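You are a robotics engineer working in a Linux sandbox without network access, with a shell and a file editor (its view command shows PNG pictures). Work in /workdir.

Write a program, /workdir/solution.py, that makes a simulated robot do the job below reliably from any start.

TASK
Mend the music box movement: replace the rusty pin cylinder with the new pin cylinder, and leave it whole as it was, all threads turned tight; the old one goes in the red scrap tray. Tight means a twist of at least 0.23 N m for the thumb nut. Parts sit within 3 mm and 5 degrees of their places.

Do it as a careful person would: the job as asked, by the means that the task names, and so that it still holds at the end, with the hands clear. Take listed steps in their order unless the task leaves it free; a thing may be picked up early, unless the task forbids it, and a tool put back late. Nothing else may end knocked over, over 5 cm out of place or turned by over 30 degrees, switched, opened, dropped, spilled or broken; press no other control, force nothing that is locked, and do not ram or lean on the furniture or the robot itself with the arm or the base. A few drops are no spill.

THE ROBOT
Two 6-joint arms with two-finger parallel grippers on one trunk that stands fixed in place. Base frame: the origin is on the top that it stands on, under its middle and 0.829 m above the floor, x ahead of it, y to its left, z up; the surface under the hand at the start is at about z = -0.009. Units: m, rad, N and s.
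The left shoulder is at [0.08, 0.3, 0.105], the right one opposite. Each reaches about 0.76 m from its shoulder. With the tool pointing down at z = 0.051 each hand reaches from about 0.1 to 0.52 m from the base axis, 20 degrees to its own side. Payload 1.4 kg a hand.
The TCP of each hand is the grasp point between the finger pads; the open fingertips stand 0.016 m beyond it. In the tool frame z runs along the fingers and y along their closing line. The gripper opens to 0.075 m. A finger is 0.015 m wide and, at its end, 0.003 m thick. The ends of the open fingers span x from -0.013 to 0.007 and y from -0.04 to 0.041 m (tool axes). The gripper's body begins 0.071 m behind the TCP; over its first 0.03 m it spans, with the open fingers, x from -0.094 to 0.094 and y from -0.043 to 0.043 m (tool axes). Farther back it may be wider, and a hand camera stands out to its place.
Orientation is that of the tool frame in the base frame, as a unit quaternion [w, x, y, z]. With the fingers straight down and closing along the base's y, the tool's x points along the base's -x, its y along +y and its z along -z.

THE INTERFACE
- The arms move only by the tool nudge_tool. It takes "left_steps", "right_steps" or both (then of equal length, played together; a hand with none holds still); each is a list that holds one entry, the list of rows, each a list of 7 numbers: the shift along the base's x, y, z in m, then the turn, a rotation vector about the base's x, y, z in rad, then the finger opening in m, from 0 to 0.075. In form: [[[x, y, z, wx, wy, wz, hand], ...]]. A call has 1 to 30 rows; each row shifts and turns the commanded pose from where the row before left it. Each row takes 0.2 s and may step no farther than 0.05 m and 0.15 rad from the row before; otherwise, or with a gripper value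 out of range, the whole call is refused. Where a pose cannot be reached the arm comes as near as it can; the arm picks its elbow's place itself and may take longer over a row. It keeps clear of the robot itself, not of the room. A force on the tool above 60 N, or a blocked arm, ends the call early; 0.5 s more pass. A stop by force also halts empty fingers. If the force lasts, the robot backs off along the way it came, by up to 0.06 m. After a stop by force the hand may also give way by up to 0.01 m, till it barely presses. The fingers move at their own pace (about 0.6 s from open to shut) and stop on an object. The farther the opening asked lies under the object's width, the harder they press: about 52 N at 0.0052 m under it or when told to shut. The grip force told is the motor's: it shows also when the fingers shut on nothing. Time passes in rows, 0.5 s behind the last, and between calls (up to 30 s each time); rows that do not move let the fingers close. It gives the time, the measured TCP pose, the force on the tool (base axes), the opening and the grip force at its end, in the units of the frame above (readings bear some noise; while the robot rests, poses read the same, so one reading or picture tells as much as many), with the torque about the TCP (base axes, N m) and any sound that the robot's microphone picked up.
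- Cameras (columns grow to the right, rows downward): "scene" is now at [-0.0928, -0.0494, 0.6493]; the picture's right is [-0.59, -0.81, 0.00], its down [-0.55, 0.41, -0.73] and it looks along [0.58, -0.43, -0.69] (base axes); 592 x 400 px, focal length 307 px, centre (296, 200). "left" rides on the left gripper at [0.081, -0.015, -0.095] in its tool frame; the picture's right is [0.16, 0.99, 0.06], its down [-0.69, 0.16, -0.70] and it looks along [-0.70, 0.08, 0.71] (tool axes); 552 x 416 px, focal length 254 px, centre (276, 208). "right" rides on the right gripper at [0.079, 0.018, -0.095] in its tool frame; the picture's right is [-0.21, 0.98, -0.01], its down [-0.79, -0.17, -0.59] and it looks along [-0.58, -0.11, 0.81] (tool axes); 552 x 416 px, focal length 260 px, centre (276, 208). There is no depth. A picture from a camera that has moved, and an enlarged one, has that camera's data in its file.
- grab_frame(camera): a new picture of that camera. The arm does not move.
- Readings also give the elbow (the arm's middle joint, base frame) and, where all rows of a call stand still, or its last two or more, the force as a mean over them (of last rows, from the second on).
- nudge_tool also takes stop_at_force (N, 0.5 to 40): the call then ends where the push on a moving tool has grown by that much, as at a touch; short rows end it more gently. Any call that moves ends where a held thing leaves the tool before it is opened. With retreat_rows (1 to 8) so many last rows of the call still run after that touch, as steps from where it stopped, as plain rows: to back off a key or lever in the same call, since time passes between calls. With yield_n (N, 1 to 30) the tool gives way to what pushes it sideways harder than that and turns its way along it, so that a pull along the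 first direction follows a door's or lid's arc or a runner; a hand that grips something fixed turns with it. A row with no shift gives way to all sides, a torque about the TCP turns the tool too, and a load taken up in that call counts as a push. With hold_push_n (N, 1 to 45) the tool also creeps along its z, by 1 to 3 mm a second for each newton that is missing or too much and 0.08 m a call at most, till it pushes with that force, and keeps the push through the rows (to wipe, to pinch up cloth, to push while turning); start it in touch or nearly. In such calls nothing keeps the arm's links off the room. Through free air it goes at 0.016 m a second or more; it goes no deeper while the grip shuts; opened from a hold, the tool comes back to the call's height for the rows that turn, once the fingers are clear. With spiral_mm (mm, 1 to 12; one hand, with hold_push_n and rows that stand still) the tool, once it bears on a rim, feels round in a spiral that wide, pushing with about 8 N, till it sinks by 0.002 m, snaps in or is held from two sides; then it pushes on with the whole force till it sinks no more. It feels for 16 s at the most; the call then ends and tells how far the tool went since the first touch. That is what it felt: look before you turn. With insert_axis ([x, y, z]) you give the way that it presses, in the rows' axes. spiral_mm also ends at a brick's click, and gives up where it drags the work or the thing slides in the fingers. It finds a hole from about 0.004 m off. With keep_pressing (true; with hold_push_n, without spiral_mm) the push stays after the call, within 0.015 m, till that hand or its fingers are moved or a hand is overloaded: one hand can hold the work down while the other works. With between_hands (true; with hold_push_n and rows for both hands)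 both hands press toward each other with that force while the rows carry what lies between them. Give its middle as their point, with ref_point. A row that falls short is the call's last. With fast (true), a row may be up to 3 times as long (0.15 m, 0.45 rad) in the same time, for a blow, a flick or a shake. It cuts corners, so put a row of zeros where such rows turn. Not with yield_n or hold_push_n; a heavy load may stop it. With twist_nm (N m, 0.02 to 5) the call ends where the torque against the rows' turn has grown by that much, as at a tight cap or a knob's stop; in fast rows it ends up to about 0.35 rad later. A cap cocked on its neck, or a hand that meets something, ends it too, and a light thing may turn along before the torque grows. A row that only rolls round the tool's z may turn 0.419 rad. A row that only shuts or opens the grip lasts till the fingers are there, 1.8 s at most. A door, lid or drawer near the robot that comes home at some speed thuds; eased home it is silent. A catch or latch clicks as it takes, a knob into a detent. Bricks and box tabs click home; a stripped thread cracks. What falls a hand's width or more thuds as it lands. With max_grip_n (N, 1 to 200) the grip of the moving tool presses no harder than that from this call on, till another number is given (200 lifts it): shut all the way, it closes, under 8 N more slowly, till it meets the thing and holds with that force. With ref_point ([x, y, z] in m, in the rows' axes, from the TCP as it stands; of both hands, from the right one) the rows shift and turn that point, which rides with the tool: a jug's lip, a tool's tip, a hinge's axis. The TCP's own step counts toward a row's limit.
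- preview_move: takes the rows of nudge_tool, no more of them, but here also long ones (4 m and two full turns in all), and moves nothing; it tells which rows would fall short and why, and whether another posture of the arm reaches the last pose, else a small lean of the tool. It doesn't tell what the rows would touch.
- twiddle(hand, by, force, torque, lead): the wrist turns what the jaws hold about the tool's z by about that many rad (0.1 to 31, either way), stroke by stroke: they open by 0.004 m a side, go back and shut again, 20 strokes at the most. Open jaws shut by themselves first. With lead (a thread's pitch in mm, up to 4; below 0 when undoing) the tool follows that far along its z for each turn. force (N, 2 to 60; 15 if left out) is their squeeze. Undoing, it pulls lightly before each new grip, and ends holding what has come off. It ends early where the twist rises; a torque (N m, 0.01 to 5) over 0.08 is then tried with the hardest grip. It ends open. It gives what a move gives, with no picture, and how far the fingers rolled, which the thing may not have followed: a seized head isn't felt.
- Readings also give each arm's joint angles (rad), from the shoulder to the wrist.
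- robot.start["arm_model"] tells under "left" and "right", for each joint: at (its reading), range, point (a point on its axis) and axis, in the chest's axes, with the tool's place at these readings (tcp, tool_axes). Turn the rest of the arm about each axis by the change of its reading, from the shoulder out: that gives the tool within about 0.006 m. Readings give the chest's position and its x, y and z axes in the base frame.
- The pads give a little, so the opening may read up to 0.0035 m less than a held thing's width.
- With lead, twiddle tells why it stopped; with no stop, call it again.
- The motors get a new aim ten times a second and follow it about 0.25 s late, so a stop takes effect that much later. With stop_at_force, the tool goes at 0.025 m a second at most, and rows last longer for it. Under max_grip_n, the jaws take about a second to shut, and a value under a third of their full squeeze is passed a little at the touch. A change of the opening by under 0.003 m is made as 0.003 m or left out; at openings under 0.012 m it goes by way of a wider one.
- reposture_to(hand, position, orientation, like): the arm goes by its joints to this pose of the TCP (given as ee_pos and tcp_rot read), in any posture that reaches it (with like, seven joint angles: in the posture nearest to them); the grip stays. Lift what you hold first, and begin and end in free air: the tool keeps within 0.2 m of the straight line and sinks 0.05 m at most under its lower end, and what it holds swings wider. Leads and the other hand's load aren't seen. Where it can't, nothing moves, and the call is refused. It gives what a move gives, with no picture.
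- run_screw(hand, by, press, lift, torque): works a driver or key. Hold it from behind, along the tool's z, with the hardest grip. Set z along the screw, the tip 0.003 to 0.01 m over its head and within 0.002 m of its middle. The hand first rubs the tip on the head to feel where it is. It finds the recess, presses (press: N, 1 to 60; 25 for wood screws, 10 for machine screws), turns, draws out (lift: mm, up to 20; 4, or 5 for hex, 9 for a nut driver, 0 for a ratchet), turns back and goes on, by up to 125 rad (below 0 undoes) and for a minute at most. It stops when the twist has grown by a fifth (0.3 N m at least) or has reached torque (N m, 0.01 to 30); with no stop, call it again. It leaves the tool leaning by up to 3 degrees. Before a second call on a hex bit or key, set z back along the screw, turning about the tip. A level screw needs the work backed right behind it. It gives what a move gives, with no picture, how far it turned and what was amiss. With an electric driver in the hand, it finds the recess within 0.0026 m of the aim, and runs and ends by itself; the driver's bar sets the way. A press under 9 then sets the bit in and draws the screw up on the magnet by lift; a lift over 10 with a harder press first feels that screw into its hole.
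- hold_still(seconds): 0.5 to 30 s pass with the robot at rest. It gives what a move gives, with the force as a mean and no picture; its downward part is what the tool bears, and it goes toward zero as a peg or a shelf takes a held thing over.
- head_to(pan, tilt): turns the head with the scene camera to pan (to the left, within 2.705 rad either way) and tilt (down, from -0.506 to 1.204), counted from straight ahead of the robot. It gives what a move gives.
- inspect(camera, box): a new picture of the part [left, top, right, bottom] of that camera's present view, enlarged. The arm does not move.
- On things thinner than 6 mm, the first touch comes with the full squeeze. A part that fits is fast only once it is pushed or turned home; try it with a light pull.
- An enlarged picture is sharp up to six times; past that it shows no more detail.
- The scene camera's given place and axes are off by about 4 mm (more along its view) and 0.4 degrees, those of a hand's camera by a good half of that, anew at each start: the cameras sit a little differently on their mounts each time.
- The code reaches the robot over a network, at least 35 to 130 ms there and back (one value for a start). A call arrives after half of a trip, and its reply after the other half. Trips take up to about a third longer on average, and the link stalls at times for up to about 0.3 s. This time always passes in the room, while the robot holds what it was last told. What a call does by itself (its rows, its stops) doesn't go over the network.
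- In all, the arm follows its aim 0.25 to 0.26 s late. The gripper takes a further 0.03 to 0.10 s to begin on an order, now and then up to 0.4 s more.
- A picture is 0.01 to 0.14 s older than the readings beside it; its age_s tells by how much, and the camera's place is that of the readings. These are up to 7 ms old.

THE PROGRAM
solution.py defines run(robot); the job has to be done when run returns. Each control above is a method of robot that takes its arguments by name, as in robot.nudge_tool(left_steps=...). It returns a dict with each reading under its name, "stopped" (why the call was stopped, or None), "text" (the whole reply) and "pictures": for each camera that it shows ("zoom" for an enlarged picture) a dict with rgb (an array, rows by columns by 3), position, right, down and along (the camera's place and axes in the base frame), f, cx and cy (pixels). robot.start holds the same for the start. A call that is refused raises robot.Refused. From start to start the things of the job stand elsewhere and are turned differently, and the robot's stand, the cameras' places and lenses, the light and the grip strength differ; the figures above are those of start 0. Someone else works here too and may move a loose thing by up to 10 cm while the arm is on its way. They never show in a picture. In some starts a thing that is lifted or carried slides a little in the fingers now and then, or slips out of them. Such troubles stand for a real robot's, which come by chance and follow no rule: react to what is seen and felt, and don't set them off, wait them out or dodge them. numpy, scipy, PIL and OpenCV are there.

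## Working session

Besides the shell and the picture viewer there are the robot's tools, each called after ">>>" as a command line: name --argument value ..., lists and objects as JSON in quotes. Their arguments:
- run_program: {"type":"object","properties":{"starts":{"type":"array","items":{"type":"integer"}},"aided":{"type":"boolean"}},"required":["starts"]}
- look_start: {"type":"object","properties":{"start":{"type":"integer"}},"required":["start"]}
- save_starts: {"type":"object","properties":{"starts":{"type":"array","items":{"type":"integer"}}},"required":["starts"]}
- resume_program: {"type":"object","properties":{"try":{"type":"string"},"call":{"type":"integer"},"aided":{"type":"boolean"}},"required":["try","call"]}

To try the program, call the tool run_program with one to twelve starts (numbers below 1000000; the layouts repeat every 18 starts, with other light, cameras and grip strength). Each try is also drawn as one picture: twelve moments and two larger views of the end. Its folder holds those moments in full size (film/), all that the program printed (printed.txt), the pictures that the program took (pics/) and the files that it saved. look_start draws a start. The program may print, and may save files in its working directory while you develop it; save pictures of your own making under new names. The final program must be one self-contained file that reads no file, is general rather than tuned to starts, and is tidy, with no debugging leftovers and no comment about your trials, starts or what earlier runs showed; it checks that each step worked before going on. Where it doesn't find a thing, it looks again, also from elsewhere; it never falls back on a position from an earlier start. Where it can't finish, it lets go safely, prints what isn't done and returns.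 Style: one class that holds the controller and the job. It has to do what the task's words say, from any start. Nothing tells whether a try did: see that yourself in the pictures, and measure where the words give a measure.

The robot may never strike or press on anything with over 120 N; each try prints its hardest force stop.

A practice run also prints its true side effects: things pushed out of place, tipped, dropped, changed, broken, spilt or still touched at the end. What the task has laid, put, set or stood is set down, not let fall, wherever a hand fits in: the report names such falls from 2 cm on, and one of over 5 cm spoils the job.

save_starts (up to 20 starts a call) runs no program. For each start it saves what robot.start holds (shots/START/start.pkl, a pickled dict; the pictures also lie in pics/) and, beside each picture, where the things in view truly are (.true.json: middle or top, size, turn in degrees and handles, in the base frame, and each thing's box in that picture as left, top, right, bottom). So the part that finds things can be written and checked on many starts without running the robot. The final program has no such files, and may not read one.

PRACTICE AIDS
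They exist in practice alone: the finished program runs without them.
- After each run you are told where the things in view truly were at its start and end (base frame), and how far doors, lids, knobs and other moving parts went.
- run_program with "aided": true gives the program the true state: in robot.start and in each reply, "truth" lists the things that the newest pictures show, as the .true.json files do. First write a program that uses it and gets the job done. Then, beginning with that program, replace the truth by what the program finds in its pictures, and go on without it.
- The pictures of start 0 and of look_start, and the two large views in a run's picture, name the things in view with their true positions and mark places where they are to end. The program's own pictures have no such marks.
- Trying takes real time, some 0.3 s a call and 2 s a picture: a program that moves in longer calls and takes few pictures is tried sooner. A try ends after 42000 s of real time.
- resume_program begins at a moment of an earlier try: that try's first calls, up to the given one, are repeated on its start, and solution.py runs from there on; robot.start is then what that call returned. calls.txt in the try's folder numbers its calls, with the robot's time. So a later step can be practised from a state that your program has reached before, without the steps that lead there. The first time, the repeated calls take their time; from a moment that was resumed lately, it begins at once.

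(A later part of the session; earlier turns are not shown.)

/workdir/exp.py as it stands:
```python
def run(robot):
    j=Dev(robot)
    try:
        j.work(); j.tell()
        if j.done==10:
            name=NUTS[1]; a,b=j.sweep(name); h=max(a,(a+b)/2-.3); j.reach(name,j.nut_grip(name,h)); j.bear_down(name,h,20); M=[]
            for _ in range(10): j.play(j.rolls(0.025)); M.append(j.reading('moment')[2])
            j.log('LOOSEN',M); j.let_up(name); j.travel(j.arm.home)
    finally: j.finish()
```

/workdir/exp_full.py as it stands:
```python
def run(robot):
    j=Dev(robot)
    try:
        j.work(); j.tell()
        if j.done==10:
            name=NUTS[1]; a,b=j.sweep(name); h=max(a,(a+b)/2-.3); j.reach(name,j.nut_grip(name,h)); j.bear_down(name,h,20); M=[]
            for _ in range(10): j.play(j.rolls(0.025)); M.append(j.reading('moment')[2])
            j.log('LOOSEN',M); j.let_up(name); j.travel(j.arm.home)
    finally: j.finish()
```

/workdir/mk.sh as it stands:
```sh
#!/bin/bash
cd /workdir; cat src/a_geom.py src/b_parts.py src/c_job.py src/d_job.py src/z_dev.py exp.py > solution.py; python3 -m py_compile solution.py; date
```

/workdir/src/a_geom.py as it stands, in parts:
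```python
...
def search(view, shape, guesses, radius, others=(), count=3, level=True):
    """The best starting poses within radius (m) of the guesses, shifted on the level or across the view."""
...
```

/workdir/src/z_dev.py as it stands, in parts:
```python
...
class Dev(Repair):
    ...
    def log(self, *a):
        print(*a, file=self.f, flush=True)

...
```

View /workdir/pics/end127.png

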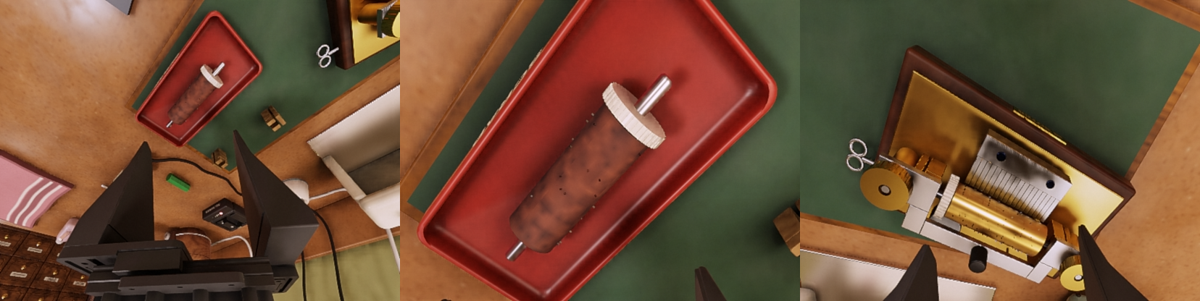

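>>> run_program --starts '[137,138,139,140,141,142,143,144,145,146,147,148]'

```text
start 137: the program ran to its end; ended at 1007 s after 516 calls; force stops 0; side effects: none; picture: runs/062_start137/film.png
truly, at the start (base frame, m): new pin cylinder middle [0.389, -0.274, 0.014], turned -176.0 degrees; bearing keeper middle [0.381, -0.091, 0.057], turned -95.0 degrees; thumb nut middle [0.378, -0.029, 0.059], turned 129.0 degrees; thumb nut middle [0.366, -0.151, 0.058], turned -95.0 degrees; rusty pin cylinder middle [0.372, -0.09, 0.044], turned -95.0 degrees; red scrap tray top [0.277, -0.292, 0.007], turned -91.0 degrees; hair dryer switch middle [0.368, 0.333, 0.043], turned to -0.0 degrees (shut 0.0, open 50.0); hair dryer middle [0.35, 0.3, 0.031], turned -91.0 degrees; hot roller middle [0.376, 0.39, 0.025], turned 89.0 degrees; roller heater lid middle [0.539, 0.283, 0.097], turned to -0.0 degrees (shut 0.0, open 95.0); roller heater switch middle [0.468, 0.209, 0.023], turned to -0.0 degrees (shut 0.0, open 50.0); red scrap tray middle [0.277, -0.292, 0.011], turned -91.0 degrees; roller heater middle [0.54, 0.283, 0.03], turned -91.0 degrees; nail lamp button middle [0.554, -0.207, 0.104], slid to -0.0 (shut 0.0, open 0.003); repair board middle [0.324, -0.18, 0.012], turned -91.0 degrees; curling wand cord middle [0.547, -0.379, 0.044]
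truly, at the end (base frame, m): new pin cylinder middle [0.368, -0.09, 0.044], turned -98.0 degrees; bearing keeper middle [0.377, -0.091, 0.057], turned -98.0 degrees; thumb nut middle [0.377, -0.03, 0.058], turned 142.0 degrees; thumb nut middle [0.359, -0.151, 0.058], turned -103.0 degrees; rusty pin cylinder middle [0.278, -0.293, 0.019], turned -91.0 degrees; red scrap tray top [0.276, -0.292, 0.007], turned -91.0 degrees; hair dryer switch middle [0.368, 0.333, 0.043], turned to -0.0 degrees (shut 0.0, open 50.0); hair dryer middle [0.35, 0.3, 0.031], turned -91.0 degrees; hot roller middle [0.376, 0.39, 0.025], turned 89.0 degrees; red scrap tray middle [0.276, -0.292, 0.011], turned -91.0 degrees; roller heater lid middle [0.539, 0.283, 0.097], turned to -0.0 degrees (shut 0.0, open 95.0); roller heater switch middle [0.468, 0.209, 0.023], turned to -0.0 degrees (shut 0.0, open 50.0); roller heater middle [0.54, 0.283, 0.03], turned -91.0 degrees; repair board middle [0.324, -0.179, 0.012], turned -91.0 degrees; curling wand switch middle [0.281, -0.459, 0.04], turned to -0.0 degrees (shut 0.0, open 50.0); cleaner start button middle [0.451, 0.479, 0.02], slid to -0.0 (shut 0.0, open 0.003)
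truly, parts that move: hair dryer switch turns from 0 (shut) to 50 (open) degrees: -0 at the start, -0 to -0 on the way, -0 at the end; roller heater lid turns from 0 (shut) to 95 (open) degrees: -0 at the start, -0 to -0 on the way, -0 at the end; roller heater switch turns from 0 (shut) to 50 (open) degrees: -0 at the start, -0 to -0 on the way, -0 at the end; nail lamp button slides from 0 (shut) to 3 (open) mm: -0 at the start, -0 to -0 on the way, -0 at the end; wax heat dial turns from 0 (shut) to 140 (open) degrees: 0 at the start, 0 to 0 on the way, 0 at the end; cleaner start button slides from 0 (shut) to 3 (open) mm: -0 at the start, -0 to -0 on the way, -0 at the end; curling wand switch turns from 0 (shut) to 50 (open) degrees: -0 at the start, -0 to -0 on the way, -0 at the end
Trying again: the new cylinder is not where it was.
The rusty cylinder is in the tray, the new one and the keeper are in place, and the nuts are tight: 0.54 and 0.49 N m.

start 138: the simulator could not run this start; take another

start 139: the program ran to its end; ended at 943 s after 474 calls; force stops 0; side effects: none; picture: runs/062_start139/film.png
truly, at the start (base frame, m): new pin cylinder middle [0.299, -0.428, 0.024], turned -97.0 degrees; bearing keeper middle [0.326, -0.235, 0.056], turned -97.0 degrees; thumb nut middle [0.325, -0.173, 0.057], turned -97.0 degrees; thumb nut middle [0.31, -0.294, 0.058], turned 51.0 degrees; rusty pin cylinder middle [0.317, -0.234, 0.043], turned -97.0 degrees; hair dryer switch middle [0.371, 0.197, 0.042], turned to -0.0 degrees (shut 0.0, open 50.0); hot roller middle [0.386, 0.253, 0.024], turned 83.0 degrees; nail lamp button middle [0.493, -0.361, 0.103], slid to -0.0 (shut 0.0, open 0.003); hair dryer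 middle [0.35, 0.167, 0.03], turned -97.0 degrees; nail lamp middle [0.48, -0.304, 0.047], turned -97.0 degrees; music box movement middle [0.312, -0.233, 0.032], turned -97.0 degrees; roller heater lid middle [0.535, 0.127, 0.096], turned to -0.0 degrees (shut 0.0, open 95.0); cleaner start button middle [0.471, 0.332, 0.019], slid to -0.0 (shut 0.0, open 0.003); repair board middle [0.268, -0.307, 0.011], turned -97.0 degrees; roller heater switch middle [0.457, 0.062, 0.022], turned to -0.0 degrees (shut 0.0, open 50.0); roller heater middle [0.536, 0.127, 0.029], turned -97.0 degrees
truly, at the end (base frame, m): new pin cylinder middle [0.315, -0.235, 0.043], turned -99.0 degrees; bearing keeper middle [0.323, -0.237, 0.056], turned -99.0 degrees; thumb nut middle [0.325, -0.176, 0.057], turned -126.0 degrees; thumb nut middle [0.305, -0.296, 0.057], turned 62.0 degrees; rusty pin cylinder middle [0.209, -0.413, 0.017], turned 83.0 degrees; hair dryer switch middle [0.371, 0.197, 0.042], turned to -0.0 degrees (shut 0.0, open 50.0); hot roller middle [0.386, 0.253, 0.024], turned 83.0 degrees; hair dryer middle [0.35, 0.167, 0.03], turned -97.0 degrees; music box movement middle [0.31, -0.235, 0.032], turned -99.0 degrees; repair board middle [0.267, -0.307, 0.011], turned -97.0 degrees; roller heater lid middle [0.535, 0.127, 0.096], turned to -0.0 degrees (shut 0.0, open 95.0); cleaner start button middle [0.471, 0.332, 0.019], slid to -0.0 (shut 0.0, open 0.003); nail lamp button middle [0.493, -0.361, 0.103], slid to -0.0 (shut 0.0, open 0.003); roller heater switch middle [0.457, 0.062, 0.022], turned to -0.0 degrees (shut 0.0, open 50.0); roller heater middle [0.536, 0.127, 0.029], turned -97.0 degrees; red scrap tray middle [0.206, -0.413, 0.009], turned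 -97.0 degrees
truly, parts that move: hair dryer switch turns from 0 (shut) to 50 (open) degrees: -0 at the start, -0 to -0 on the way, -0 at the end; nail lamp button slides from 0 (shut) to 3 (open) mm: -0 at the start, -0 to -0 on the way, -0 at the end; roller heater lid turns from 0 (shut) to 95 (open) degrees: -0 at the start, -0 to -0 on the way, -0 at the end; cleaner start button slides from 0 (shut) to 3 (open) mm: -0 at the start, -0 to -0 on the way, -0 at the end; roller heater switch turns from 0 (shut) to 50 (open) degrees: -0 at the start, -0 to -0 on the way, -0 at the end; wax heat dial turns from 0 (shut) to 140 (open) degrees: 0 at the start, 0 to 0 on the way, 0 at the end; ultrasonic cleaner lid turns from 0 (shut) to 100 (open) degrees: -0 at the start, -0 to -0 on the way, -0 at the end; curling wand switch turns from 0 (shut) to 50 (open) degrees: -0 at the start, -0 to -0 on the way, -0 at the end
The rusty cylinder is in the tray, the new one and the keeper are in place, and the nuts are tight: 0.55 and 0.51 N m.

start 140: the program ran to its end; ended at 925 s after 479 calls; force stops 0; side effects: none; picture: runs/062_start140/film.png
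truly, at the start (base frame, m): new pin cylinder middle [0.392, -0.378, 0.032], turned -86.0 degrees; bearing keeper middle [0.388, -0.157, 0.067], turned -88.0 degrees; thumb nut middle [0.377, -0.092, 0.068], turned -175.0 degrees; thumb nut middle [0.381, -0.223, 0.068], turned -88.0 degrees; rusty pin cylinder middle [0.379, -0.157, 0.052], turned -88.0 degrees; red scrap tray top [0.292, -0.381, 0.012], turned -86.0 degrees; hair dryer switch middle [0.34, 0.257, 0.047], turned to -0.0 degrees (shut 0.0, open 50.0); hot roller middle [0.344, 0.315, 0.03], turned 94.0 degrees; repair board middle [0.334, -0.257, 0.018], turned -86.0 degrees; roller heater lid middle [0.514, 0.22, 0.101], turned to -0.0 degrees (shut 0.0, open 95.0); hair dryer middle [0.325, 0.223, 0.036], turned -86.0 degrees; cleaner start button middle [0.412, 0.409, 0.025], slid to -0.0 (shut 0.0, open 0.003); roller heater middle [0.515, 0.22, 0.035], turned -86.0 degrees; nail lamp button middle [0.565, -0.268, 0.109], slid to -0.0 (shut 0.0, open 0.003); music box movement middle [0.374, -0.157, 0.04], turned -88.0 degrees; red scrap tray middle [0.292, -0.381, 0.016], turned -86.0 degrees
truly, at the end (base frame, m): new pin cylinder middle [0.378, -0.158, 0.052], turned -88.0 degrees; bearing keeper middle [0.389, -0.158, 0.067], turned -88.0 degrees; thumb nut middle [0.377, -0.093, 0.068], turned -143.0 degrees; thumb nut middle [0.38, -0.224, 0.068], turned -24.0 degrees; rusty pin cylinder middle [0.296, -0.382, 0.025], turned 94.0 degrees; red scrap tray top [0.292, -0.381, 0.012], turned -86.0 degrees; hair dryer switch middle [0.34, 0.257, 0.047], turned to -0.0 degrees (shut 0.0, open 50.0); hot roller middle [0.344, 0.315, 0.03], turned 94.0 degrees; roller heater lid middle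 [0.514, 0.22, 0.101], turned to -0.0 degrees (shut 0.0, open 95.0); repair board middle [0.334, -0.257, 0.018], turned -86.0 degrees; hair dryer middle [0.325, 0.223, 0.036], turned -86.0 degrees; cleaner start button middle [0.412, 0.409, 0.025], slid to -0.0 (shut 0.0, open 0.003); red scrap tray middle [0.292, -0.381, 0.016], turned -86.0 degrees; roller heater middle [0.515, 0.22, 0.035], turned -86.0 degrees; music box movement middle [0.373, -0.158, 0.04], turned -88.0 degrees; hair dryer cord middle [0.554, 0.369, 0.055]
truly, parts that move: hair dryer switch turns from 0 (shut) to 50 (open) degrees: -0 at the start, -0 to -0 on the way, -0 at the end; roller heater lid turns from 0 (shut) to 95 (open) degrees: -0 at the start, -0 to -0 on the way, -0 at the end; cleaner start button slides from 0 (shut) to 3 (open) mm: -0 at the start, -0 to -0 on the way, -0 at the end; nail lamp button slides from 0 (shut) to 3 (open) mm: -0 at the start, -0 to -0 on the way, -0 at the end; wax heat dial turns from 0 (shut) to 140 (open) degrees: 0 at the start, 0 to 0 on the way, 0 at the end; roller heater switch turns from 0 (shut) to 50 (open) degrees: -0 at the start, -0 to -0 on the way, -0 at the end; curling wand switch turns from 0 (shut) to 50 (open) degrees: -0 at the start, -0 to -0 on the way, -0 at the end
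The rusty cylinder is in the tray, the new one and the keeper are in place, and the nuts are tight: 0.48 and 0.52 N m.

start 141: the program ran to its end; ended at 924 s after 505 calls; force stops 0; side effects: none; picture: runs/062_start141/film.png
truly, at the start (base frame, m): new pin cylinder middle [0.41, -0.32, 0.031], turned -79.0 degrees; bearing keeper middle [0.365, -0.144, 0.065], turned -76.0 degrees; thumb nut middle [0.341, -0.084, 0.068], turned 107.0 degrees; thumb nut middle [0.371, -0.209, 0.066], turned -76.0 degrees; rusty pin cylinder middle [0.356, -0.146, 0.051], turned -76.0 degrees; red scrap tray top [0.314, -0.336, 0.012], turned -79.0 degrees; roller heater lid middle [0.451, 0.287, 0.101], turned to -0.0 degrees (shut 0.0, open 95.0); roller heater middle [0.452, 0.288, 0.035], turned -79.0 degrees; roller heater switch middle [0.398, 0.2, 0.028], turned to -0.0 degrees (shut 0.0, open 50.0); red scrap tray middle [0.314, -0.336, 0.016], turned -79.0 degrees; repair board middle [0.338, -0.21, 0.017], turned -79.0 degrees; hot roller middle [0.269, 0.358, 0.03], turned 101.0 degrees; hair dryer cord middle [0.47, 0.44, 0.055]; music box movement middle [0.351, -0.147, 0.04], turned -76.0 degrees; roller heater cord middle [0.552, 0.384, 0.082]; hair dryer middle [0.263, 0.265, 0.036], turned -79.0 degrees
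truly, at the end (base frame, m): new pin cylinder middle [0.355, -0.148, 0.051], turned -78.0 degrees; bearing keeper middle [0.364, -0.147, 0.065], turned -77.0 degrees; thumb nut middle [0.341, -0.086, 0.066], turned 40.0 degrees; thumb nut middle [0.369, -0.211, 0.066], turned -143.0 degrees; rusty pin cylinder middle [0.317, -0.336, 0.024], turned 102.0 degrees; red scrap tray top [0.314, -0.337, 0.012], turned -79.0 degrees; roller heater lid middle [0.451, 0.287, 0.101], turned to -0.0 degrees (shut 0.0, open 95.0); roller heater middle [0.452, 0.288, 0.035], turned -79.0 degrees; red scrap tray middle [0.314, -0.337, 0.016], turned -79.0 degrees; roller heater switch middle [0.398, 0.2, 0.028], turned to -0.0 degrees (shut 0.0, open 50.0); repair board middle [0.338, -0.211, 0.017], turned -79.0 degrees; hot roller middle [0.269, 0.358, 0.03], turned 101.0 degrees; hair dryer cord middle [0.47, 0.44, 0.055]; music box movement middle [0.35, -0.15, 0.04], turned -77.0 degrees; roller heater cord middle [0.552, 0.384, 0.082]; hair dryer middle [0.263, 0.265, 0.036], turned -79.0 degrees
truly, parts that move: roller heater lid turns from 0 (shut) to 95 (open) degrees: -0 at the start, -0 to -0 on the way, -0 at the end; roller heater switch turns from 0 (shut) to 50 (open) degrees: -0 at the start, -0 to -0 on the way, -0 at the end; cleaner start button slides from 0 (shut) to 3 (open) mm: -0 at the start, -0 to -0 on the way, -0 at the end; wax heat dial turns from 0 (shut) to 140 (open) degrees: 0 at the start, 0 to 0 on the way, 0 at the end; curling wand switch turns from 0 (shut) to 50 (open) degrees: -0 at the start, -0 to -0 on the way, -0 at the end
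The rusty cylinder is in the tray, the new one and the keeper are in place, and the nuts are tight: 0.51 and 0.54 N m.

start 142: the program ran to its end; ended at 1076 s after 547 calls; force stops 0; side effects: none; picture: runs/062_start142/film.png
truly, at the start (base frame, m): new pin cylinder middle [0.42, -0.215, 0.025], turned -79.0 degrees; bearing keeper middle [0.387, -0.003, 0.058], turned -86.0 degrees; thumb nut middle [0.373, 0.057, 0.06], turned -60.0 degrees; thumb nut middle [0.383, -0.065, 0.059], turned 19.0 degrees; rusty pin cylinder middle [0.378, -0.004, 0.045], turned -86.0 degrees; red scrap tray top [0.328, -0.23, 0.007], turned -79.0 degrees; roller heater switch middle [0.415, 0.3, 0.023], turned to -0.0 degrees (shut 0.0, open 50.0); roller heater lid middle [0.469, 0.387, 0.097], turned to -0.0 degrees (shut 0.0, open 95.0); curling wand switch middle [0.366, -0.392, 0.04], turned to -0.0 degrees (shut 0.0, open 50.0); red scrap tray middle [0.328, -0.23, 0.01], turned -79.0 degrees; roller heater middle [0.47, 0.387, 0.03], turned -79.0 degrees; hair dryer switch middle [0.292, 0.401, 0.043], turned to -0.0 degrees (shut 0.0, open 50.0); wax heat dial middle [0.417, 0.147, 0.035], turned to 0.0 degrees (shut 0.0, open 140.0); wax warmer middle [0.503, 0.164, 0.033], turned -79.0 degrees; hair dryer middle [0.281, 0.366, 0.031], turned -79.0 degrees; rechargeable cell middle [0.497, -0.4, 0.004], turned -75.0 degrees
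truly, at the end (base frame, m): new pin cylinder middle [0.375, 0.0, 0.045], turned -85.0 degrees; bearing keeper middle [0.385, 0.001, 0.058], turned -86.0 degrees; thumb nut middle [0.37, 0.062, 0.059], turned -164.0 degrees; thumb nut middle [0.38, -0.061, 0.059], turned -32.0 degrees; rusty pin cylinder middle [0.334, -0.231, 0.019], turned -78.0 degrees; red scrap tray top [0.327, -0.229, 0.007], turned -79.0 degrees; hair dryer switch middle [0.292, 0.401, 0.043], turned to -0.0 degrees (shut 0.0, open 50.0); roller heater switch middle [0.415, 0.3, 0.023], turned to -0.0 degrees (shut 0.0, open 50.0); hair dryer middle [0.281, 0.366, 0.031], turned -79.0 degrees; red scrap tray middle [0.327, -0.229, 0.01], turned -79.0 degrees; curling wand switch middle [0.366, -0.392, 0.04], turned to -0.0 degrees (shut 0.0, open 50.0); roller heater lid middle [0.469, 0.387, 0.097], turned to -0.0 degrees (shut 0.0, open 95.0); hot roller middle [0.288, 0.459, 0.025], turned 101.0 degrees; wax heat dial middle [0.417, 0.147, 0.035], turned to 0.0 degrees (shut 0.0, open 140.0); roller heater middle [0.47, 0.387, 0.03], turned -79.0 degrees; curling wand middle [0.39, -0.489, 0.014], turned -79.0 degrees
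truly, parts that move: roller heater switch turns from 0 (shut) to 50 (open) degrees: -0 at the start, -0 to -0 on the way, -0 at the end; roller heater lid turns from 0 (shut) to 95 (open) degrees: -0 at the start, -0 to -0 on the way, -0 at the end; curling wand switch turns from 0 (shut) to 50 (open) degrees: -0 at the start, -0 to -0 on the way, -0 at the end; hair dryer switch turns from 0 (shut) to 50 (open) degrees: -0 at the start, -0 to -0 on the way, -0 at the end; wax heat dial turns from 0 (shut) to 140 (open) degrees: 0 at the start, 0 to 0 on the way, 0 at the end; nail lamp button slides from 0 (shut) to 3 (open) mm: -0 at the start, -0 to -0 on the way, -0 at the end; sprung minus contact slides from 0 (shut) to 4 (open) mm: -0 at the start, -0 to -0 on the way, -0 at the end
The rusty cylinder is in the tray, the new one and the keeper are in place, and the nuts are tight: 0.52 and 0.52 N m.

start 143: the program ran to its end; ended at 1311 s after 672 calls; force stops 0; side effects: none; picture: runs/062_start143/film.png
truly, at the start (base frame, m): new pin cylinder middle [0.39, -0.334, 0.024], turned -83.0 degrees; bearing keeper middle [0.364, -0.156, 0.059], turned -96.0 degrees; thumb nut middle [0.362, -0.091, 0.06], turned -97.0 degrees; thumb nut middle [0.348, -0.218, 0.06], turned -96.0 degrees; rusty pin cylinder middle [0.355, -0.155, 0.045], turned -96.0 degrees; red scrap tray top [0.294, -0.343, 0.005], turned -83.0 degrees; roller heater lid middle [0.481, 0.267, 0.095], turned to -0.0 degrees (shut 0.0, open 95.0); hair dryer switch middle [0.304, 0.294, 0.041], turned to -0.0 degrees (shut 0.0, open 50.0); roller heater middle [0.481, 0.267, 0.029], turned -83.0 degrees; hot roller middle [0.305, 0.351, 0.024], turned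 97.0 degrees; roller heater switch middle [0.42, 0.184, 0.022], turned to -0.0 degrees (shut 0.0, open 50.0); repair board middle [0.328, -0.22, 0.011], turned -83.0 degrees; red scrap tray middle [0.294, -0.343, 0.009], turned -83.0 degrees; hair dryer middle [0.291, 0.259, 0.029], turned -83.0 degrees; hair dryer cord middle [0.511, 0.418, 0.049]; music box movement middle [0.35, -0.154, 0.033], turned -96.0 degrees
truly, at the end (base frame, m): new pin cylinder middle [0.354, -0.156, 0.045], turned -98.0 degrees; bearing keeper middle [0.364, -0.158, 0.059], turned -98.0 degrees; thumb nut middle [0.363, -0.093, 0.06], turned -139.0 degrees; thumb nut middle [0.346, -0.219, 0.06], turned 126.0 degrees; rusty pin cylinder middle [0.294, -0.339, 0.018], turned 97.0 degrees; red scrap tray top [0.293, -0.343, 0.005], turned -83.0 degrees; roller heater lid middle [0.481, 0.267, 0.095], turned to -0.0 degrees (shut 0.0, open 95.0); hair dryer switch middle [0.304, 0.294, 0.041], turned to -0.0 degrees (shut 0.0, open 50.0); roller heater middle [0.481, 0.267, 0.029], turned -83.0 degrees; hot roller middle [0.305, 0.351, 0.024], turned 97.0 degrees; roller heater switch middle [0.42, 0.184, 0.022], turned to -0.0 degrees (shut 0.0, open 50.0); red scrap tray middle [0.293, -0.343, 0.009], turned -83.0 degrees; repair board middle [0.328, -0.22, 0.011], turned -83.0 degrees; hair dryer middle [0.291, 0.259, 0.029], turned -83.0 degrees; hair dryer cord middle [0.511, 0.418, 0.049]; cleaner start button middle [0.368, 0.45, 0.019], slid to -0.0 (shut 0.0, open 0.003)
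truly, parts that move: roller heater lid turns from 0 (shut) to 95 (open) degrees: -0 at the start, -0 to -0 on the way, -0 at the end; hair dryer switch turns from 0 (shut) to 50 (open) degrees: -0 at the start, -0 to -0 on the way, -0 at the end; roller heater switch turns from 0 (shut) to 50 (open) degrees: -0 at the start, -0 to -0 on the way, -0 at the end; cleaner start button slides from 0 (shut) to 3 (open) mm: -0 at the start, -0 to -0 on the way, -0 at the end; wax heat dial turns from 0 (shut) to 140 (open) degrees: 0 at the start, 0 to 0 on the way, 0 at the end; curling wand switch turns from 0 (shut) to 50 (open) degrees: -0 at the start, -0 to -0 on the way, -0 at the end
Trying again: the keeper slipped out of the fingers.
Trying again: the keeper slipped out of the fingers.
Trying again: the keeper slipped out of the fingers.
Trying again: the keeper is not where it was.
Trying again: the key side nut is not where it was.
The rusty cylinder is in the tray, the new one and the keeper are in place, and the nuts are tight: 0.47 and 0.44 N m.

start 144: the program ran to its end; ended at 942 s after 531 calls; force stops 1, the hardest at 60 N; side effects: none; picture: runs/062_start144/film.png
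truly, at the start (base frame, m): new pin cylinder middle [0.328, -0.382, 0.022], turned -93.0 degrees; bearing keeper middle [0.32, -0.17, 0.056], turned -82.0 degrees; thumb nut middle [0.302, -0.108, 0.058], turned 149.0 degrees; thumb nut middle [0.32, -0.234, 0.057], turned -82.0 degrees; rusty pin cylinder middle [0.311, -0.171, 0.042], turned -82.0 degrees; red scrap tray top [0.231, -0.374, 0.002], turned -93.0 degrees; hair dryer switch middle [0.348, 0.252, 0.038], turned to -0.0 degrees (shut 0.0, open 50.0); hot roller middle [0.358, 0.309, 0.021], turned 87.0 degrees; nail lamp button middle [0.514, -0.295, 0.1], slid to -0.0 (shut 0.0, open 0.003); hair dryer middle [0.329, 0.22, 0.026], turned -93.0 degrees; cleaner start button middle [0.437, 0.395, 0.016], slid to -0.0 (shut 0.0, open 0.003); nail lamp middle [0.497, -0.239, 0.043], turned -93.0 degrees; roller heater lid middle [0.517, 0.196, 0.092], turned to -0.0 degrees (shut 0.0, open 95.0); repair board middle [0.286, -0.258, 0.008], turned -93.0 degrees; music box movement middle [0.305, -0.172, 0.03], turned -82.0 degrees; ultrasonic cleaner lid middle [0.511, 0.441, 0.09], turned to -0.0 degrees (shut 0.0, open 100.0)
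truly, at the end (base frame, m): new pin cylinder middle [0.31, -0.173, 0.042], turned -82.0 degrees; bearing keeper middle [0.319, -0.172, 0.056], turned -82.0 degrees; thumb nut middle [0.301, -0.109, 0.057], turned 4.0 degrees; thumb nut middle [0.318, -0.236, 0.057], turned -160.0 degrees; rusty pin cylinder middle [0.233, -0.374, 0.015], turned 88.0 degrees; red scrap tray top [0.231, -0.375, 0.002], turned -93.0 degrees; hair dryer switch middle [0.348, 0.252, 0.038], turned to -0.0 degrees (shut 0.0, open 50.0); hot roller middle [0.358, 0.309, 0.021], turned 87.0 degrees; hair dryer middle [0.329, 0.22, 0.026], turned -93.0 degrees; cleaner start button middle [0.437, 0.395, 0.016], slid to -0.0 (shut 0.0, open 0.003); repair board middle [0.285, -0.259, 0.008], turned -93.0 degrees; roller heater lid middle [0.517, 0.196, 0.092], turned to -0.0 degrees (shut 0.0, open 95.0); music box movement middle [0.304, -0.173, 0.03], turned -82.0 degrees; red scrap tray middle [0.231, -0.375, 0.006], turned -93.0 degrees; ultrasonic cleaner lid middle [0.511, 0.441, 0.09], turned to -0.0 degrees (shut 0.0, open 100.0); nail lamp button middle [0.514, -0.295, 0.1], slid to -0.0 (shut 0.0, open 0.003)
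truly, parts that move: hair dryer switch turns from 0 (shut) to 50 (open) degrees: -0 at the start, -0 to -0 on the way, -0 at the end; nail lamp button slides from 0 (shut) to 3 (open) mm: -0 at the start, -0 to -0 on the way, -0 at the end; cleaner start button slides from 0 (shut) to 3 (open) mm: -0 at the start, -0 to -0 on the way, -0 at the end; roller heater lid turns from 0 (shut) to 95 (open) degrees: -0 at the start, -0 to -0 on the way, -0 at the end; ultrasonic cleaner lid turns from 0 (shut) to 100 (open) degrees: -0 at the start, -0 to -0 on the way, -0 at the end; wax heat dial turns from 0 (shut) to 140 (open) degrees: 0 at the start, 0 to 0 on the way, 0 at the end; curling wand switch turns from 0 (shut) to 50 (open) degrees: -0 at the start, -0 to -0 on the way, -0 at the end; roller heater switch turns from 0 (shut) to 50 (open) degrees: -0 at the start, -0 to -0 on the way, -0 at the end
Trying again: the keeper is not where it was.
The rusty cylinder is in the tray, the new one and the keeper are in place, and the nuts are tight: 0.46 and 0.47 N m.

start 145: the program ran to its end; ended at 857 s after 488 calls; force stops 0; side effects: none; picture: runs/062_start145/film.png
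truly, at the start (base frame, m): new pin cylinder middle [0.288, -0.454, 0.024], turned -99.0 degrees; bearing keeper middle [0.312, -0.234, 0.058], turned -112.0 degrees; thumb nut middle [0.327, -0.171, 0.059], turned -112.0 degrees; thumb nut middle [0.279, -0.29, 0.06], turned -162.0 degrees; rusty pin cylinder middle [0.303, -0.231, 0.044], turned -112.0 degrees; hot roller middle [0.391, 0.23, 0.023], turned 81.0 degrees; nail lamp middle [0.47, -0.329, 0.046], turned -99.0 degrees; cleaner start button middle [0.478, 0.308, 0.018], slid to -0.0 (shut 0.0, open 0.003); hair dryer switch middle [0.375, 0.175, 0.041], turned to -0.0 degrees (shut 0.0, open 50.0); music box movement middle [0.298, -0.229, 0.033], turned -112.0 degrees; ultrasonic cleaner lid middle [0.556, 0.346, 0.092], turned to -0.0 degrees (shut 0.0, open 100.0); hair dryer middle [0.353, 0.145, 0.029], turned -99.0 degrees; repair board middle [0.258, -0.326, 0.011], turned -99.0 degrees; ultrasonic cleaner middle [0.552, 0.347, 0.041], turned -99.0 degrees; wax heat dial middle [0.406, -0.106, 0.033], turned to 0.0 degrees (shut 0.0, open 140.0); nail lamp cord middle [0.6, -0.27, 0.074]
truly, at the end (base frame, m): new pin cylinder middle [0.3, -0.231, 0.044], turned -113.0 degrees; bearing keeper middle [0.309, -0.235, 0.058], turned -113.0 degrees; thumb nut middle [0.325, -0.173, 0.059], turned 19.0 degrees; thumb nut middle [0.275, -0.29, 0.059], turned 141.0 degrees; rusty pin cylinder middle [0.191, -0.438, 0.018], turned 82.0 degrees; red scrap tray top [0.191, -0.436, 0.005], turned -99.0 degrees; hot roller middle [0.391, 0.23, 0.023], turned 81.0 degrees; cleaner start button middle [0.478, 0.308, 0.018], slid to -0.0 (shut 0.0, open 0.003); music box movement middle [0.295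, -0.229, 0.033], turned -113.0 degrees; hair dryer switch middle [0.375, 0.175, 0.041], turned to -0.0 degrees (shut 0.0, open 50.0); repair board middle [0.257, -0.326, 0.011], turned -99.0 degrees; ultrasonic cleaner lid middle [0.556, 0.346, 0.092], turned to -0.0 degrees (shut 0.0, open 100.0); hair dryer middle [0.353, 0.145, 0.029], turned -99.0 degrees; ultrasonic cleaner middle [0.552, 0.347, 0.041], turned -99.0 degrees; nail lamp middle [0.47, -0.329, 0.046], turned -99.0 degrees; music box leaflet middle [0.389, 0.515, 0.126], turned -99.0 degrees
truly, parts that move: cleaner start button slides from 0 (shut) to 3 (open) mm: -0 at the start, -0 to -0 on the way, -0 at the end; hair dryer switch turns from 0 (shut) to 50 (open) degrees: -0 at the start, -0 to -0 on the way, -0 at the end; ultrasonic cleaner lid turns from 0 (shut) to 100 (open) degrees: -0 at the start, -0 to -0 on the way, -0 at the end; wax heat dial turns from 0 (shut) to 140 (open) degrees: 0 at the start, 0 to 0 on the way, 0 at the end; curling wand switch turns from 0 (shut) to 50 (open) degrees: -0 at the start, -0 to -0 on the way, -0 at the end
Trying again: the keeper slipped out of the fingers.
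The rusty cylinder is in the tray, the new one and the keeper are in place, and the nuts are tight: 0.44 and 0.40 N m.

start 146: the program ran to its end; ended at 856 s after 497 calls; force stops 0; side effects: none; picture: runs/062_start146/film.png
truly, at the start (base frame, m): new pin cylinder middle [0.383, -0.37, 0.021], turned -86.0 degrees; bearing keeper middle [0.35, -0.187, 0.055], turned -99.0 degrees; thumb nut middle [0.351, -0.123, 0.056], turned -99.0 degrees; thumb nut middle [0.331, -0.248, 0.057], turned 146.0 degrees; rusty pin cylinder middle [0.341, -0.185, 0.042], turned -99.0 degrees; red scrap tray top [0.287, -0.375, 0.002], turned -86.0 degrees; hair dryer switch middle [0.323, 0.26, 0.038], turned to -0.0 degrees (shut 0.0, open 50.0); roller heater lid middle [0.498, 0.225, 0.092], turned to -0.0 degrees (shut 0.0, open 95.0); hot roller middle [0.326, 0.317, 0.021], turned 94.0 degrees; repair board middle [0.326, -0.254, 0.008], turned -86.0 degrees; cleaner start button middle [0.393, 0.413, 0.016], slid to -0.0 (shut 0.0, open 0.003); nail lamp button middle [0.557, -0.261, 0.1], slid to -0.0 (shut 0.0, open 0.003); roller heater middle [0.499, 0.226, 0.026], turned -86.0 degrees; hair dryer middle [0.309, 0.226, 0.027], turned -86.0 degrees; music box movement middle [0.335, -0.184, 0.03], turned -99.0 degrees; hair dryer cord middle [0.535, 0.375, 0.046]
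truly, at the end (base frame, m): new pin cylinder middle [0.34, -0.189, 0.042], turned -100.0 degrees; bearing keeper middle [0.349, -0.191, 0.055], turned -100.0 degrees; thumb nut middle [0.351, -0.126, 0.056], turned 107.0 degrees; thumb nut middle [0.329, -0.251, 0.056], turned 59.0 degrees; rusty pin cylinder middle [0.289, -0.375, 0.015], turned 95.0 degrees; red scrap tray top [0.286, -0.376, 0.002], turned -86.0 degrees; hair dryer switch middle [0.323, 0.26, 0.038], turned to -0.0 degrees (shut 0.0, open 50.0); roller heater lid middle [0.498, 0.225, 0.092], turned to -0.0 degrees (shut 0.0, open 95.0); hot roller middle [0.326, 0.317, 0.021], turned 94.0 degrees; repair board middle [0.325, -0.256, 0.008], turned -86.0 degrees; red scrap tray middle [0.286, -0.376, 0.006], turned -86.0 degrees; cleaner start button middle [0.393, 0.413, 0.016], slid to -0.0 (shut 0.0, open 0.003); music box movement middle [0.335, -0.188, 0.03], turned -100.0 degrees; roller heater middle [0.499, 0.226, 0.026], turned -86.0 degrees; hair dryer middle [0.309, 0.226, 0.027], turned -86.0 degrees; hair dryer cord middle [0.535, 0.375, 0.046]
truly, parts that move: hair dryer switch turns from 0 (shut) to 50 (open) degrees: -0 at the start, -0 to -0 on the way, -0 at the end; roller heater lid turns from 0 (shut) to 95 (open) degrees: -0 at the start, -0 to -0 on the way, -0 at the end; cleaner start button slides from 0 (shut) to 3 (open) mm: -0 at the start, -0 to -0 on the way, -0 at the end; nail lamp button slides from 0 (shut) to 3 (open) mm: -0 at the start, -0 to -0 on the way, -0 at the end; roller heater switch turns from 0 (shut) to 50 (open) degrees: -0 at the start, -0 to -0 on the way, -0 at the end; wax heat dial turns from 0 (shut) to 140 (open) degrees: 0 at the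 start, 0 to 0 on the way, 0 at the end; ultrasonic cleaner lid turns from 0 (shut) to 100 (open) degrees: -0 at the start, -0 to -0 on the way, -0 at the end; curling wand switch turns from 0 (shut) to 50 (open) degrees: -0 at the start, -0 to -0 on the way, -0 at the end
The rusty cylinder is in the tray, the new one and the keeper are in place, and the nuts are tight: 0.52 and 0.45 N m.

start 147: the program ran to its end; ended at 934 s after 512 calls; force stops 0; side effects: none; picture: runs/062_start147/film.png
truly, at the start (base frame, m): new pin cylinder middle [0.395, -0.289, 0.03], turned -86.0 degrees; bearing keeper middle [0.383, -0.084, 0.065], turned -86.0 degrees; thumb nut middle [0.37, -0.02, 0.067], turned -105.0 degrees; thumb nut middle [0.379, -0.149, 0.067], turned 113.0 degrees; rusty pin cylinder middle [0.374, -0.084, 0.051], turned -86.0 degrees; red scrap tray top [0.298, -0.292, 0.011], turned -86.0 degrees; hair dryer switch middle [0.34, 0.344, 0.046], turned to -0.0 degrees (shut 0.0, open 50.0); roller heater lid middle [0.514, 0.308, 0.1], turned to -0.0 degrees (shut 0.0, open 95.0); roller heater switch middle [0.45, 0.229, 0.027], turned to -0.0 degrees (shut 0.0, open 50.0); hair dryer middle [0.325, 0.31, 0.035], turned -86.0 degrees; hot roller middle [0.343, 0.402, 0.029], turned 94.0 degrees; red scrap tray middle [0.298, -0.292, 0.015], turned -86.0 degrees; roller heater middle [0.515, 0.308, 0.034], turned -86.0 degrees; repair board middle [0.338, -0.17, 0.017], turned -86.0 degrees; curling wand switch middle [0.318, -0.452, 0.043], turned to -0.0 degrees (shut 0.0, open 50.0); curling wand cord middle [0.576, -0.351, 0.048]
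truly, at the end (base frame, m): new pin cylinder middle [0.375, -0.086, 0.051], turned -89.0 degrees; bearing keeper middle [0.385, -0.086, 0.065], turned -89.0 degrees; thumb nut middle [0.374, -0.022, 0.066], turned -95.0 degrees; thumb nut middle [0.376, -0.151, 0.066], turned -168.0 degrees; rusty pin cylinder middle [0.3, -0.291, 0.024], turned 94.0 degrees; red scrap tray top [0.298, -0.293, 0.011], turned -86.0 degrees; hair dryer switch middle [0.34, 0.344, 0.046], turned to -0.0 degrees (shut 0.0, open 50.0); roller heater lid middle [0.514, 0.308, 0.1], turned to -0.0 degrees (shut 0.0, open 95.0); roller heater switch middle [0.45, 0.229, 0.027], turned to -0.0 degrees (shut 0.0, open 50.0); hair dryer middle [0.325, 0.31, 0.035], turned -86.0 degrees; red scrap tray middle [0.298, -0.293, 0.015], turned -86.0 degrees; hot roller middle [0.343, 0.402, 0.029], turned 94.0 degrees; roller heater middle [0.515, 0.308, 0.034], turned -86.0 degrees; repair board middle [0.338, -0.171, 0.017], turned -86.0 degrees; curling wand switch middle [0.318, -0.452, 0.043], turned to -0.0 degrees (shut 0.0, open 50.0); cleaner start button middle [0.411, 0.497, 0.024], slid to -0.0 (shut 0.0, open 0.003)
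truly, parts that move: hair dryer switch turns from 0 (shut) to 50 (open) degrees: -0 at the start, -0 to -0 on the way, -0 at the end; roller heater lid turns from 0 (shut) to 95 (open) degrees: -0 at the start, -0 to -0 on the way, -0 at the end; roller heater switch turns from 0 (shut) to 50 (open) degrees: -0 at the start, -0 to -0 on the way, -0 at the end; curling wand switch turns from 0 (shut) to 50 (open) degrees: -0 at the start, -0 to -0 on the way, -0 at the end; wax heat dial turns from 0 (shut) to 140 (open) degrees: 0 at the start, 0 to 0 on the way, 0 at the end; cleaner start button slides from 0 (shut) to 3 (open) mm: -0 at the start, -0 to -0 on the way, -0 at the end; nail lamp button slides from 0 (shut) to 3 (open) mm: -0 at the start, -0 to -0 on the way, -0 at the end
Trying again: the key side nut is not where it was.
Trying again: the key side nut slipped out of the fingers.
The rusty cylinder is in the tray, the new one and the keeper are in place, and the nuts are tight: 0.51 and 0.55 N m.

start 148: the program ran to its end; ended at 893 s after 500 calls; force stops 0; side effects: none; picture: runs/062_start148/film.png
truly, at the start (base frame, m): new pin cylinder middle [0.395, -0.307, 0.025], turned -82.0 degrees; bearing keeper middle [0.369, -0.109, 0.058], turned -82.0 degrees; thumb nut middle [0.351, -0.048, 0.061], turned 93.0 degrees; thumb nut middle [0.369, -0.172, 0.059], turned -82.0 degrees; rusty pin cylinder middle [0.36, -0.11, 0.045], turned -82.0 degrees; red scrap tray top [0.301, -0.317, 0.006], turned -82.0 degrees; roller heater lid middle [0.471, 0.294, 0.096], turned to -0.0 degrees (shut 0.0, open 95.0); roller heater middle [0.472, 0.294, 0.03], turned -82.0 degrees; hair dryer switch middle [0.295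, 0.317, 0.042], turned to -0.0 degrees (shut 0.0, open 50.0); roller heater switch middle [0.413, 0.21, 0.023], turned to -0.0 degrees (shut 0.0, open 50.0); red scrap tray middle [0.301, -0.317, 0.01], turned -82.0 degrees; hot roller middle [0.294, 0.375, 0.025], turned 98.0 degrees; repair board middle [0.331, -0.196, 0.012], turned -82.0 degrees; hair dryer middle [0.282, 0.282, 0.03], turned -82.0 degrees; nail lamp button middle [0.562, -0.188, 0.104], slid to -0.0 (shut 0.0, open 0.003); hair dryer cord middle [0.498, 0.446, 0.05]
truly, at the end (base frame, m): new pin cylinder middle [0.36, -0.112, 0.045], turned -83.0 degrees; bearing keeper middle [0.368, -0.112, 0.058], turned -83.0 degrees; thumb nut middle [0.352, -0.051, 0.059], turned 175.0 degrees; thumb nut middle [0.367, -0.175, 0.059], turned 7.0 degrees; rusty pin cylinder middle [0.3, -0.317, 0.018], turned 99.0 degrees; red scrap tray top [0.3, -0.318, 0.006], turned -82.0 degrees; roller heater lid middle [0.471, 0.294, 0.096], turned to -0.0 degrees (shut 0.0, open 95.0); roller heater middle [0.472, 0.294, 0.03], turned -82.0 degrees; hair dryer switch middle [0.295, 0.317, 0.042], turned to -0.0 degrees (shut 0.0, open 50.0); roller heater switch middle [0.413, 0.21, 0.023], turned to -0.0 degrees (shut 0.0, open 50.0); red scrap tray middle [0.3, -0.318, 0.01], turned -82.0 degrees; hot roller middle [0.294, 0.375, 0.025], turned 98.0 degrees; repair board middle [0.331, -0.197, 0.012], turned -82.0 degrees; hair dryer middle [0.282, 0.282, 0.03], turned -82.0 degrees; hair dryer cord middle [0.498, 0.446, 0.05]; cleaner start button middle [0.354, 0.474, 0.02], slid to -0.0 (shut 0.0, open 0.003)
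truly, parts that move: roller heater lid turns from 0 (shut) to 95 (open) degrees: -0 at the start, -0 to -0 on the way, -0 at the end; hair dryer switch turns from 0 (shut) to 50 (open) degrees: -0 at the start, -0 to -0 on the way, -0 at the end; roller heater switch turns from 0 (shut) to 50 (open) degrees: -0 at the start, -0 to -0 on the way, -0 at the end; nail lamp button slides from 0 (shut) to 3 (open) mm: -0 at the start, -0 to -0 on the way, -0 at the end; wax heat dial turns from 0 (shut) to 140 (open) degrees: 0 at the start, 0 to 0 on the way, 0 at the end; cleaner start button slides from 0 (shut) to 3 (open) mm: -0 at the start, -0 to -0 on the way, -0 at the end; curling wand switch turns from 0 (shut) to 50 (open) degrees: -0 at the start, -0 to -0 on the way, -0 at the end
The rusty cylinder is in the tray, the new one and the keeper are in place, and the nuts are tight: 0.53 and 0.52 N m.
```

```bash
cd /workdir && head -3 runs/062_start144/calls.txt | cut -c1-300; n=$(grep -n -i "force" runs/062_start144/calls.txt | head -1 | cut -d: -f1); echo $n; sed -n "$((n-14)),$((n+8))p" runs/062_start144/calls.txt | cut -c1-220
```

```text
1 1.1 s head_to
2 2.2 s hold_still
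3 2.2 s grab_frame
sed: invalid option -- '1'
Usage: sed [OPTION]... {script-only-if-no-other-script} [input-file]...

  -n, --quiet, --silent
                 suppress automatic printing of pattern space
      --debug
                 annotate program execution
  -e script, --expression=script
                 add the script to the commands to be executed
  -f script-file, --file=script-file
                 add the contents of script-file to the commands to be executed
  --follow-symlinks
                 follow symlinks when processing in place
  -i[SUFFIX], --in-place[=SUFFIX]
                 edit files in place (makes backup if SUFFIX supplied)
  -l N, --line-length=N
                 specify the desired line-wrap length for the 'l' command
  --posix
                 disable all GNU extensions.
  -E, -r, --regexp-extended
                 use extended regular expressions in the script
                 (for portability use POSIX -E).
  -s, --separate
                 consider files as separate rather than as a single,
                 continuous long stream.
      --sandbox
                 operate in sandbox mode (disable e/r/w commands).
  -u, --unbuffered
                 load minimal amounts of data from the input files and flush
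                 the output buffers more often
  -z, --null-data
                 separate lines by NUL characters
      --help     display this help and exit
      --version  output version information and exit

If no -e, --expression, -f, or --file option is given, then the first
non-option argument is taken as the sed script to interpret.  All
remaining arguments are names of input files; if no input files are
specified, then the standard input is read.

GNU sed home page: <https://www.gnu.org/software/sed/>.
General help using GNU software: <https://www.gnu.org/gethelp/>.
```

```bash
cd /workdir; cmp solution.py solution_061.py && echo same; ls runs/062_start144; cat runs/062_start144/printed.txt | cut -c1-300; awk '{print $4}' runs/062_start144/calls.txt | sort | uniq -c; ls runs/062_start144/pics | wc -l; cat runs/062_start144/pics/$(ls runs/062_start144/pics | grep json | sed -n 60p) | tr -d ' \n' | cut -c1-600
```

```text
same
calls.txt
film
film.png
pics
printed.txt
solution.py
Trying again: the keeper is not where it was.
The rusty cylinder is in the tray, the new one and the keeper are in place, and the nuts are tight: 0.46 and 0.47 N m.
      2 grab_frame
      2 head_to
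      2 hold_still
    187 inspect
    338 nudge_tool
384
{"position":[0.2569,-0.168,0.185],"right":[0.0692,0.9921,-0.1052],"down":[0.7633,0.0153,0.6459],"along":[0.6424,-0.1249,-0.7561],"f":375.1,"cx":212.0,"cy":312.4,"age_s":0.12}
```

View /workdir/runs/062_start144/film.png

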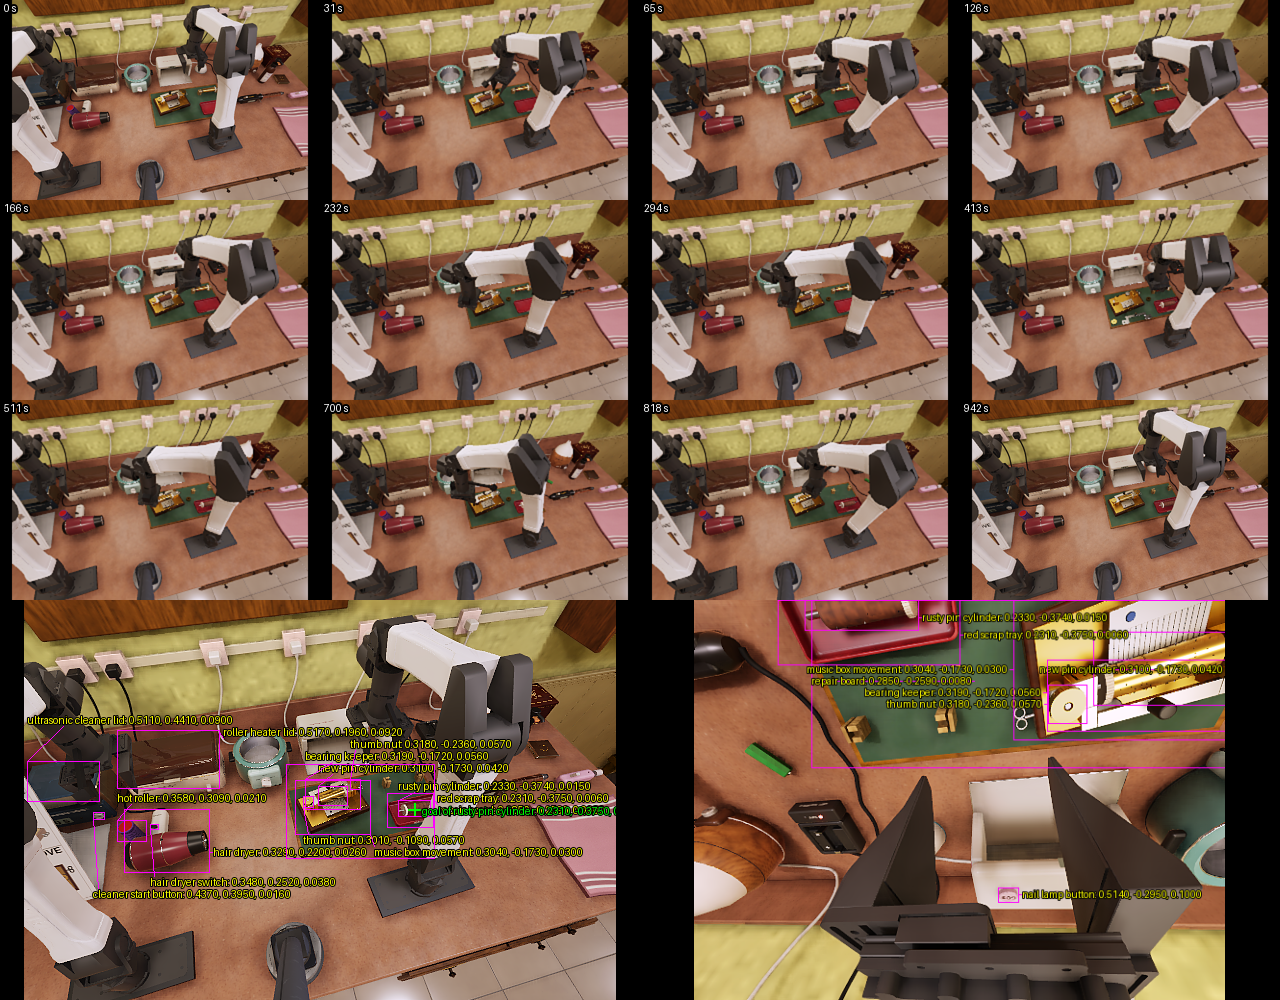

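```bash
cd /workdir && python3 - <<'E'
import glob,re,numpy as np
for f in sorted(glob.glob('runs/0[456]*/log.txt')):
    big=[]
    for l in open(f):
        m=re.search(r'#(\d+).* F \[(.*?)\] Mz',l)
        if m:
            F=np.array(m.group(2).split(),float)
            if np.linalg.norm(F)>38 or 'force' in l.split('Mz')[1]: big.append((int(m.group(1)),F.astype(int).tolist(),l.split('Mz')[1][22:90].strip()))
    if big: print(f.split('/')[1],big[:3])
E
cp exp_full.py exp.py; ./mk.sh
```

```text
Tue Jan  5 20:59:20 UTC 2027
```

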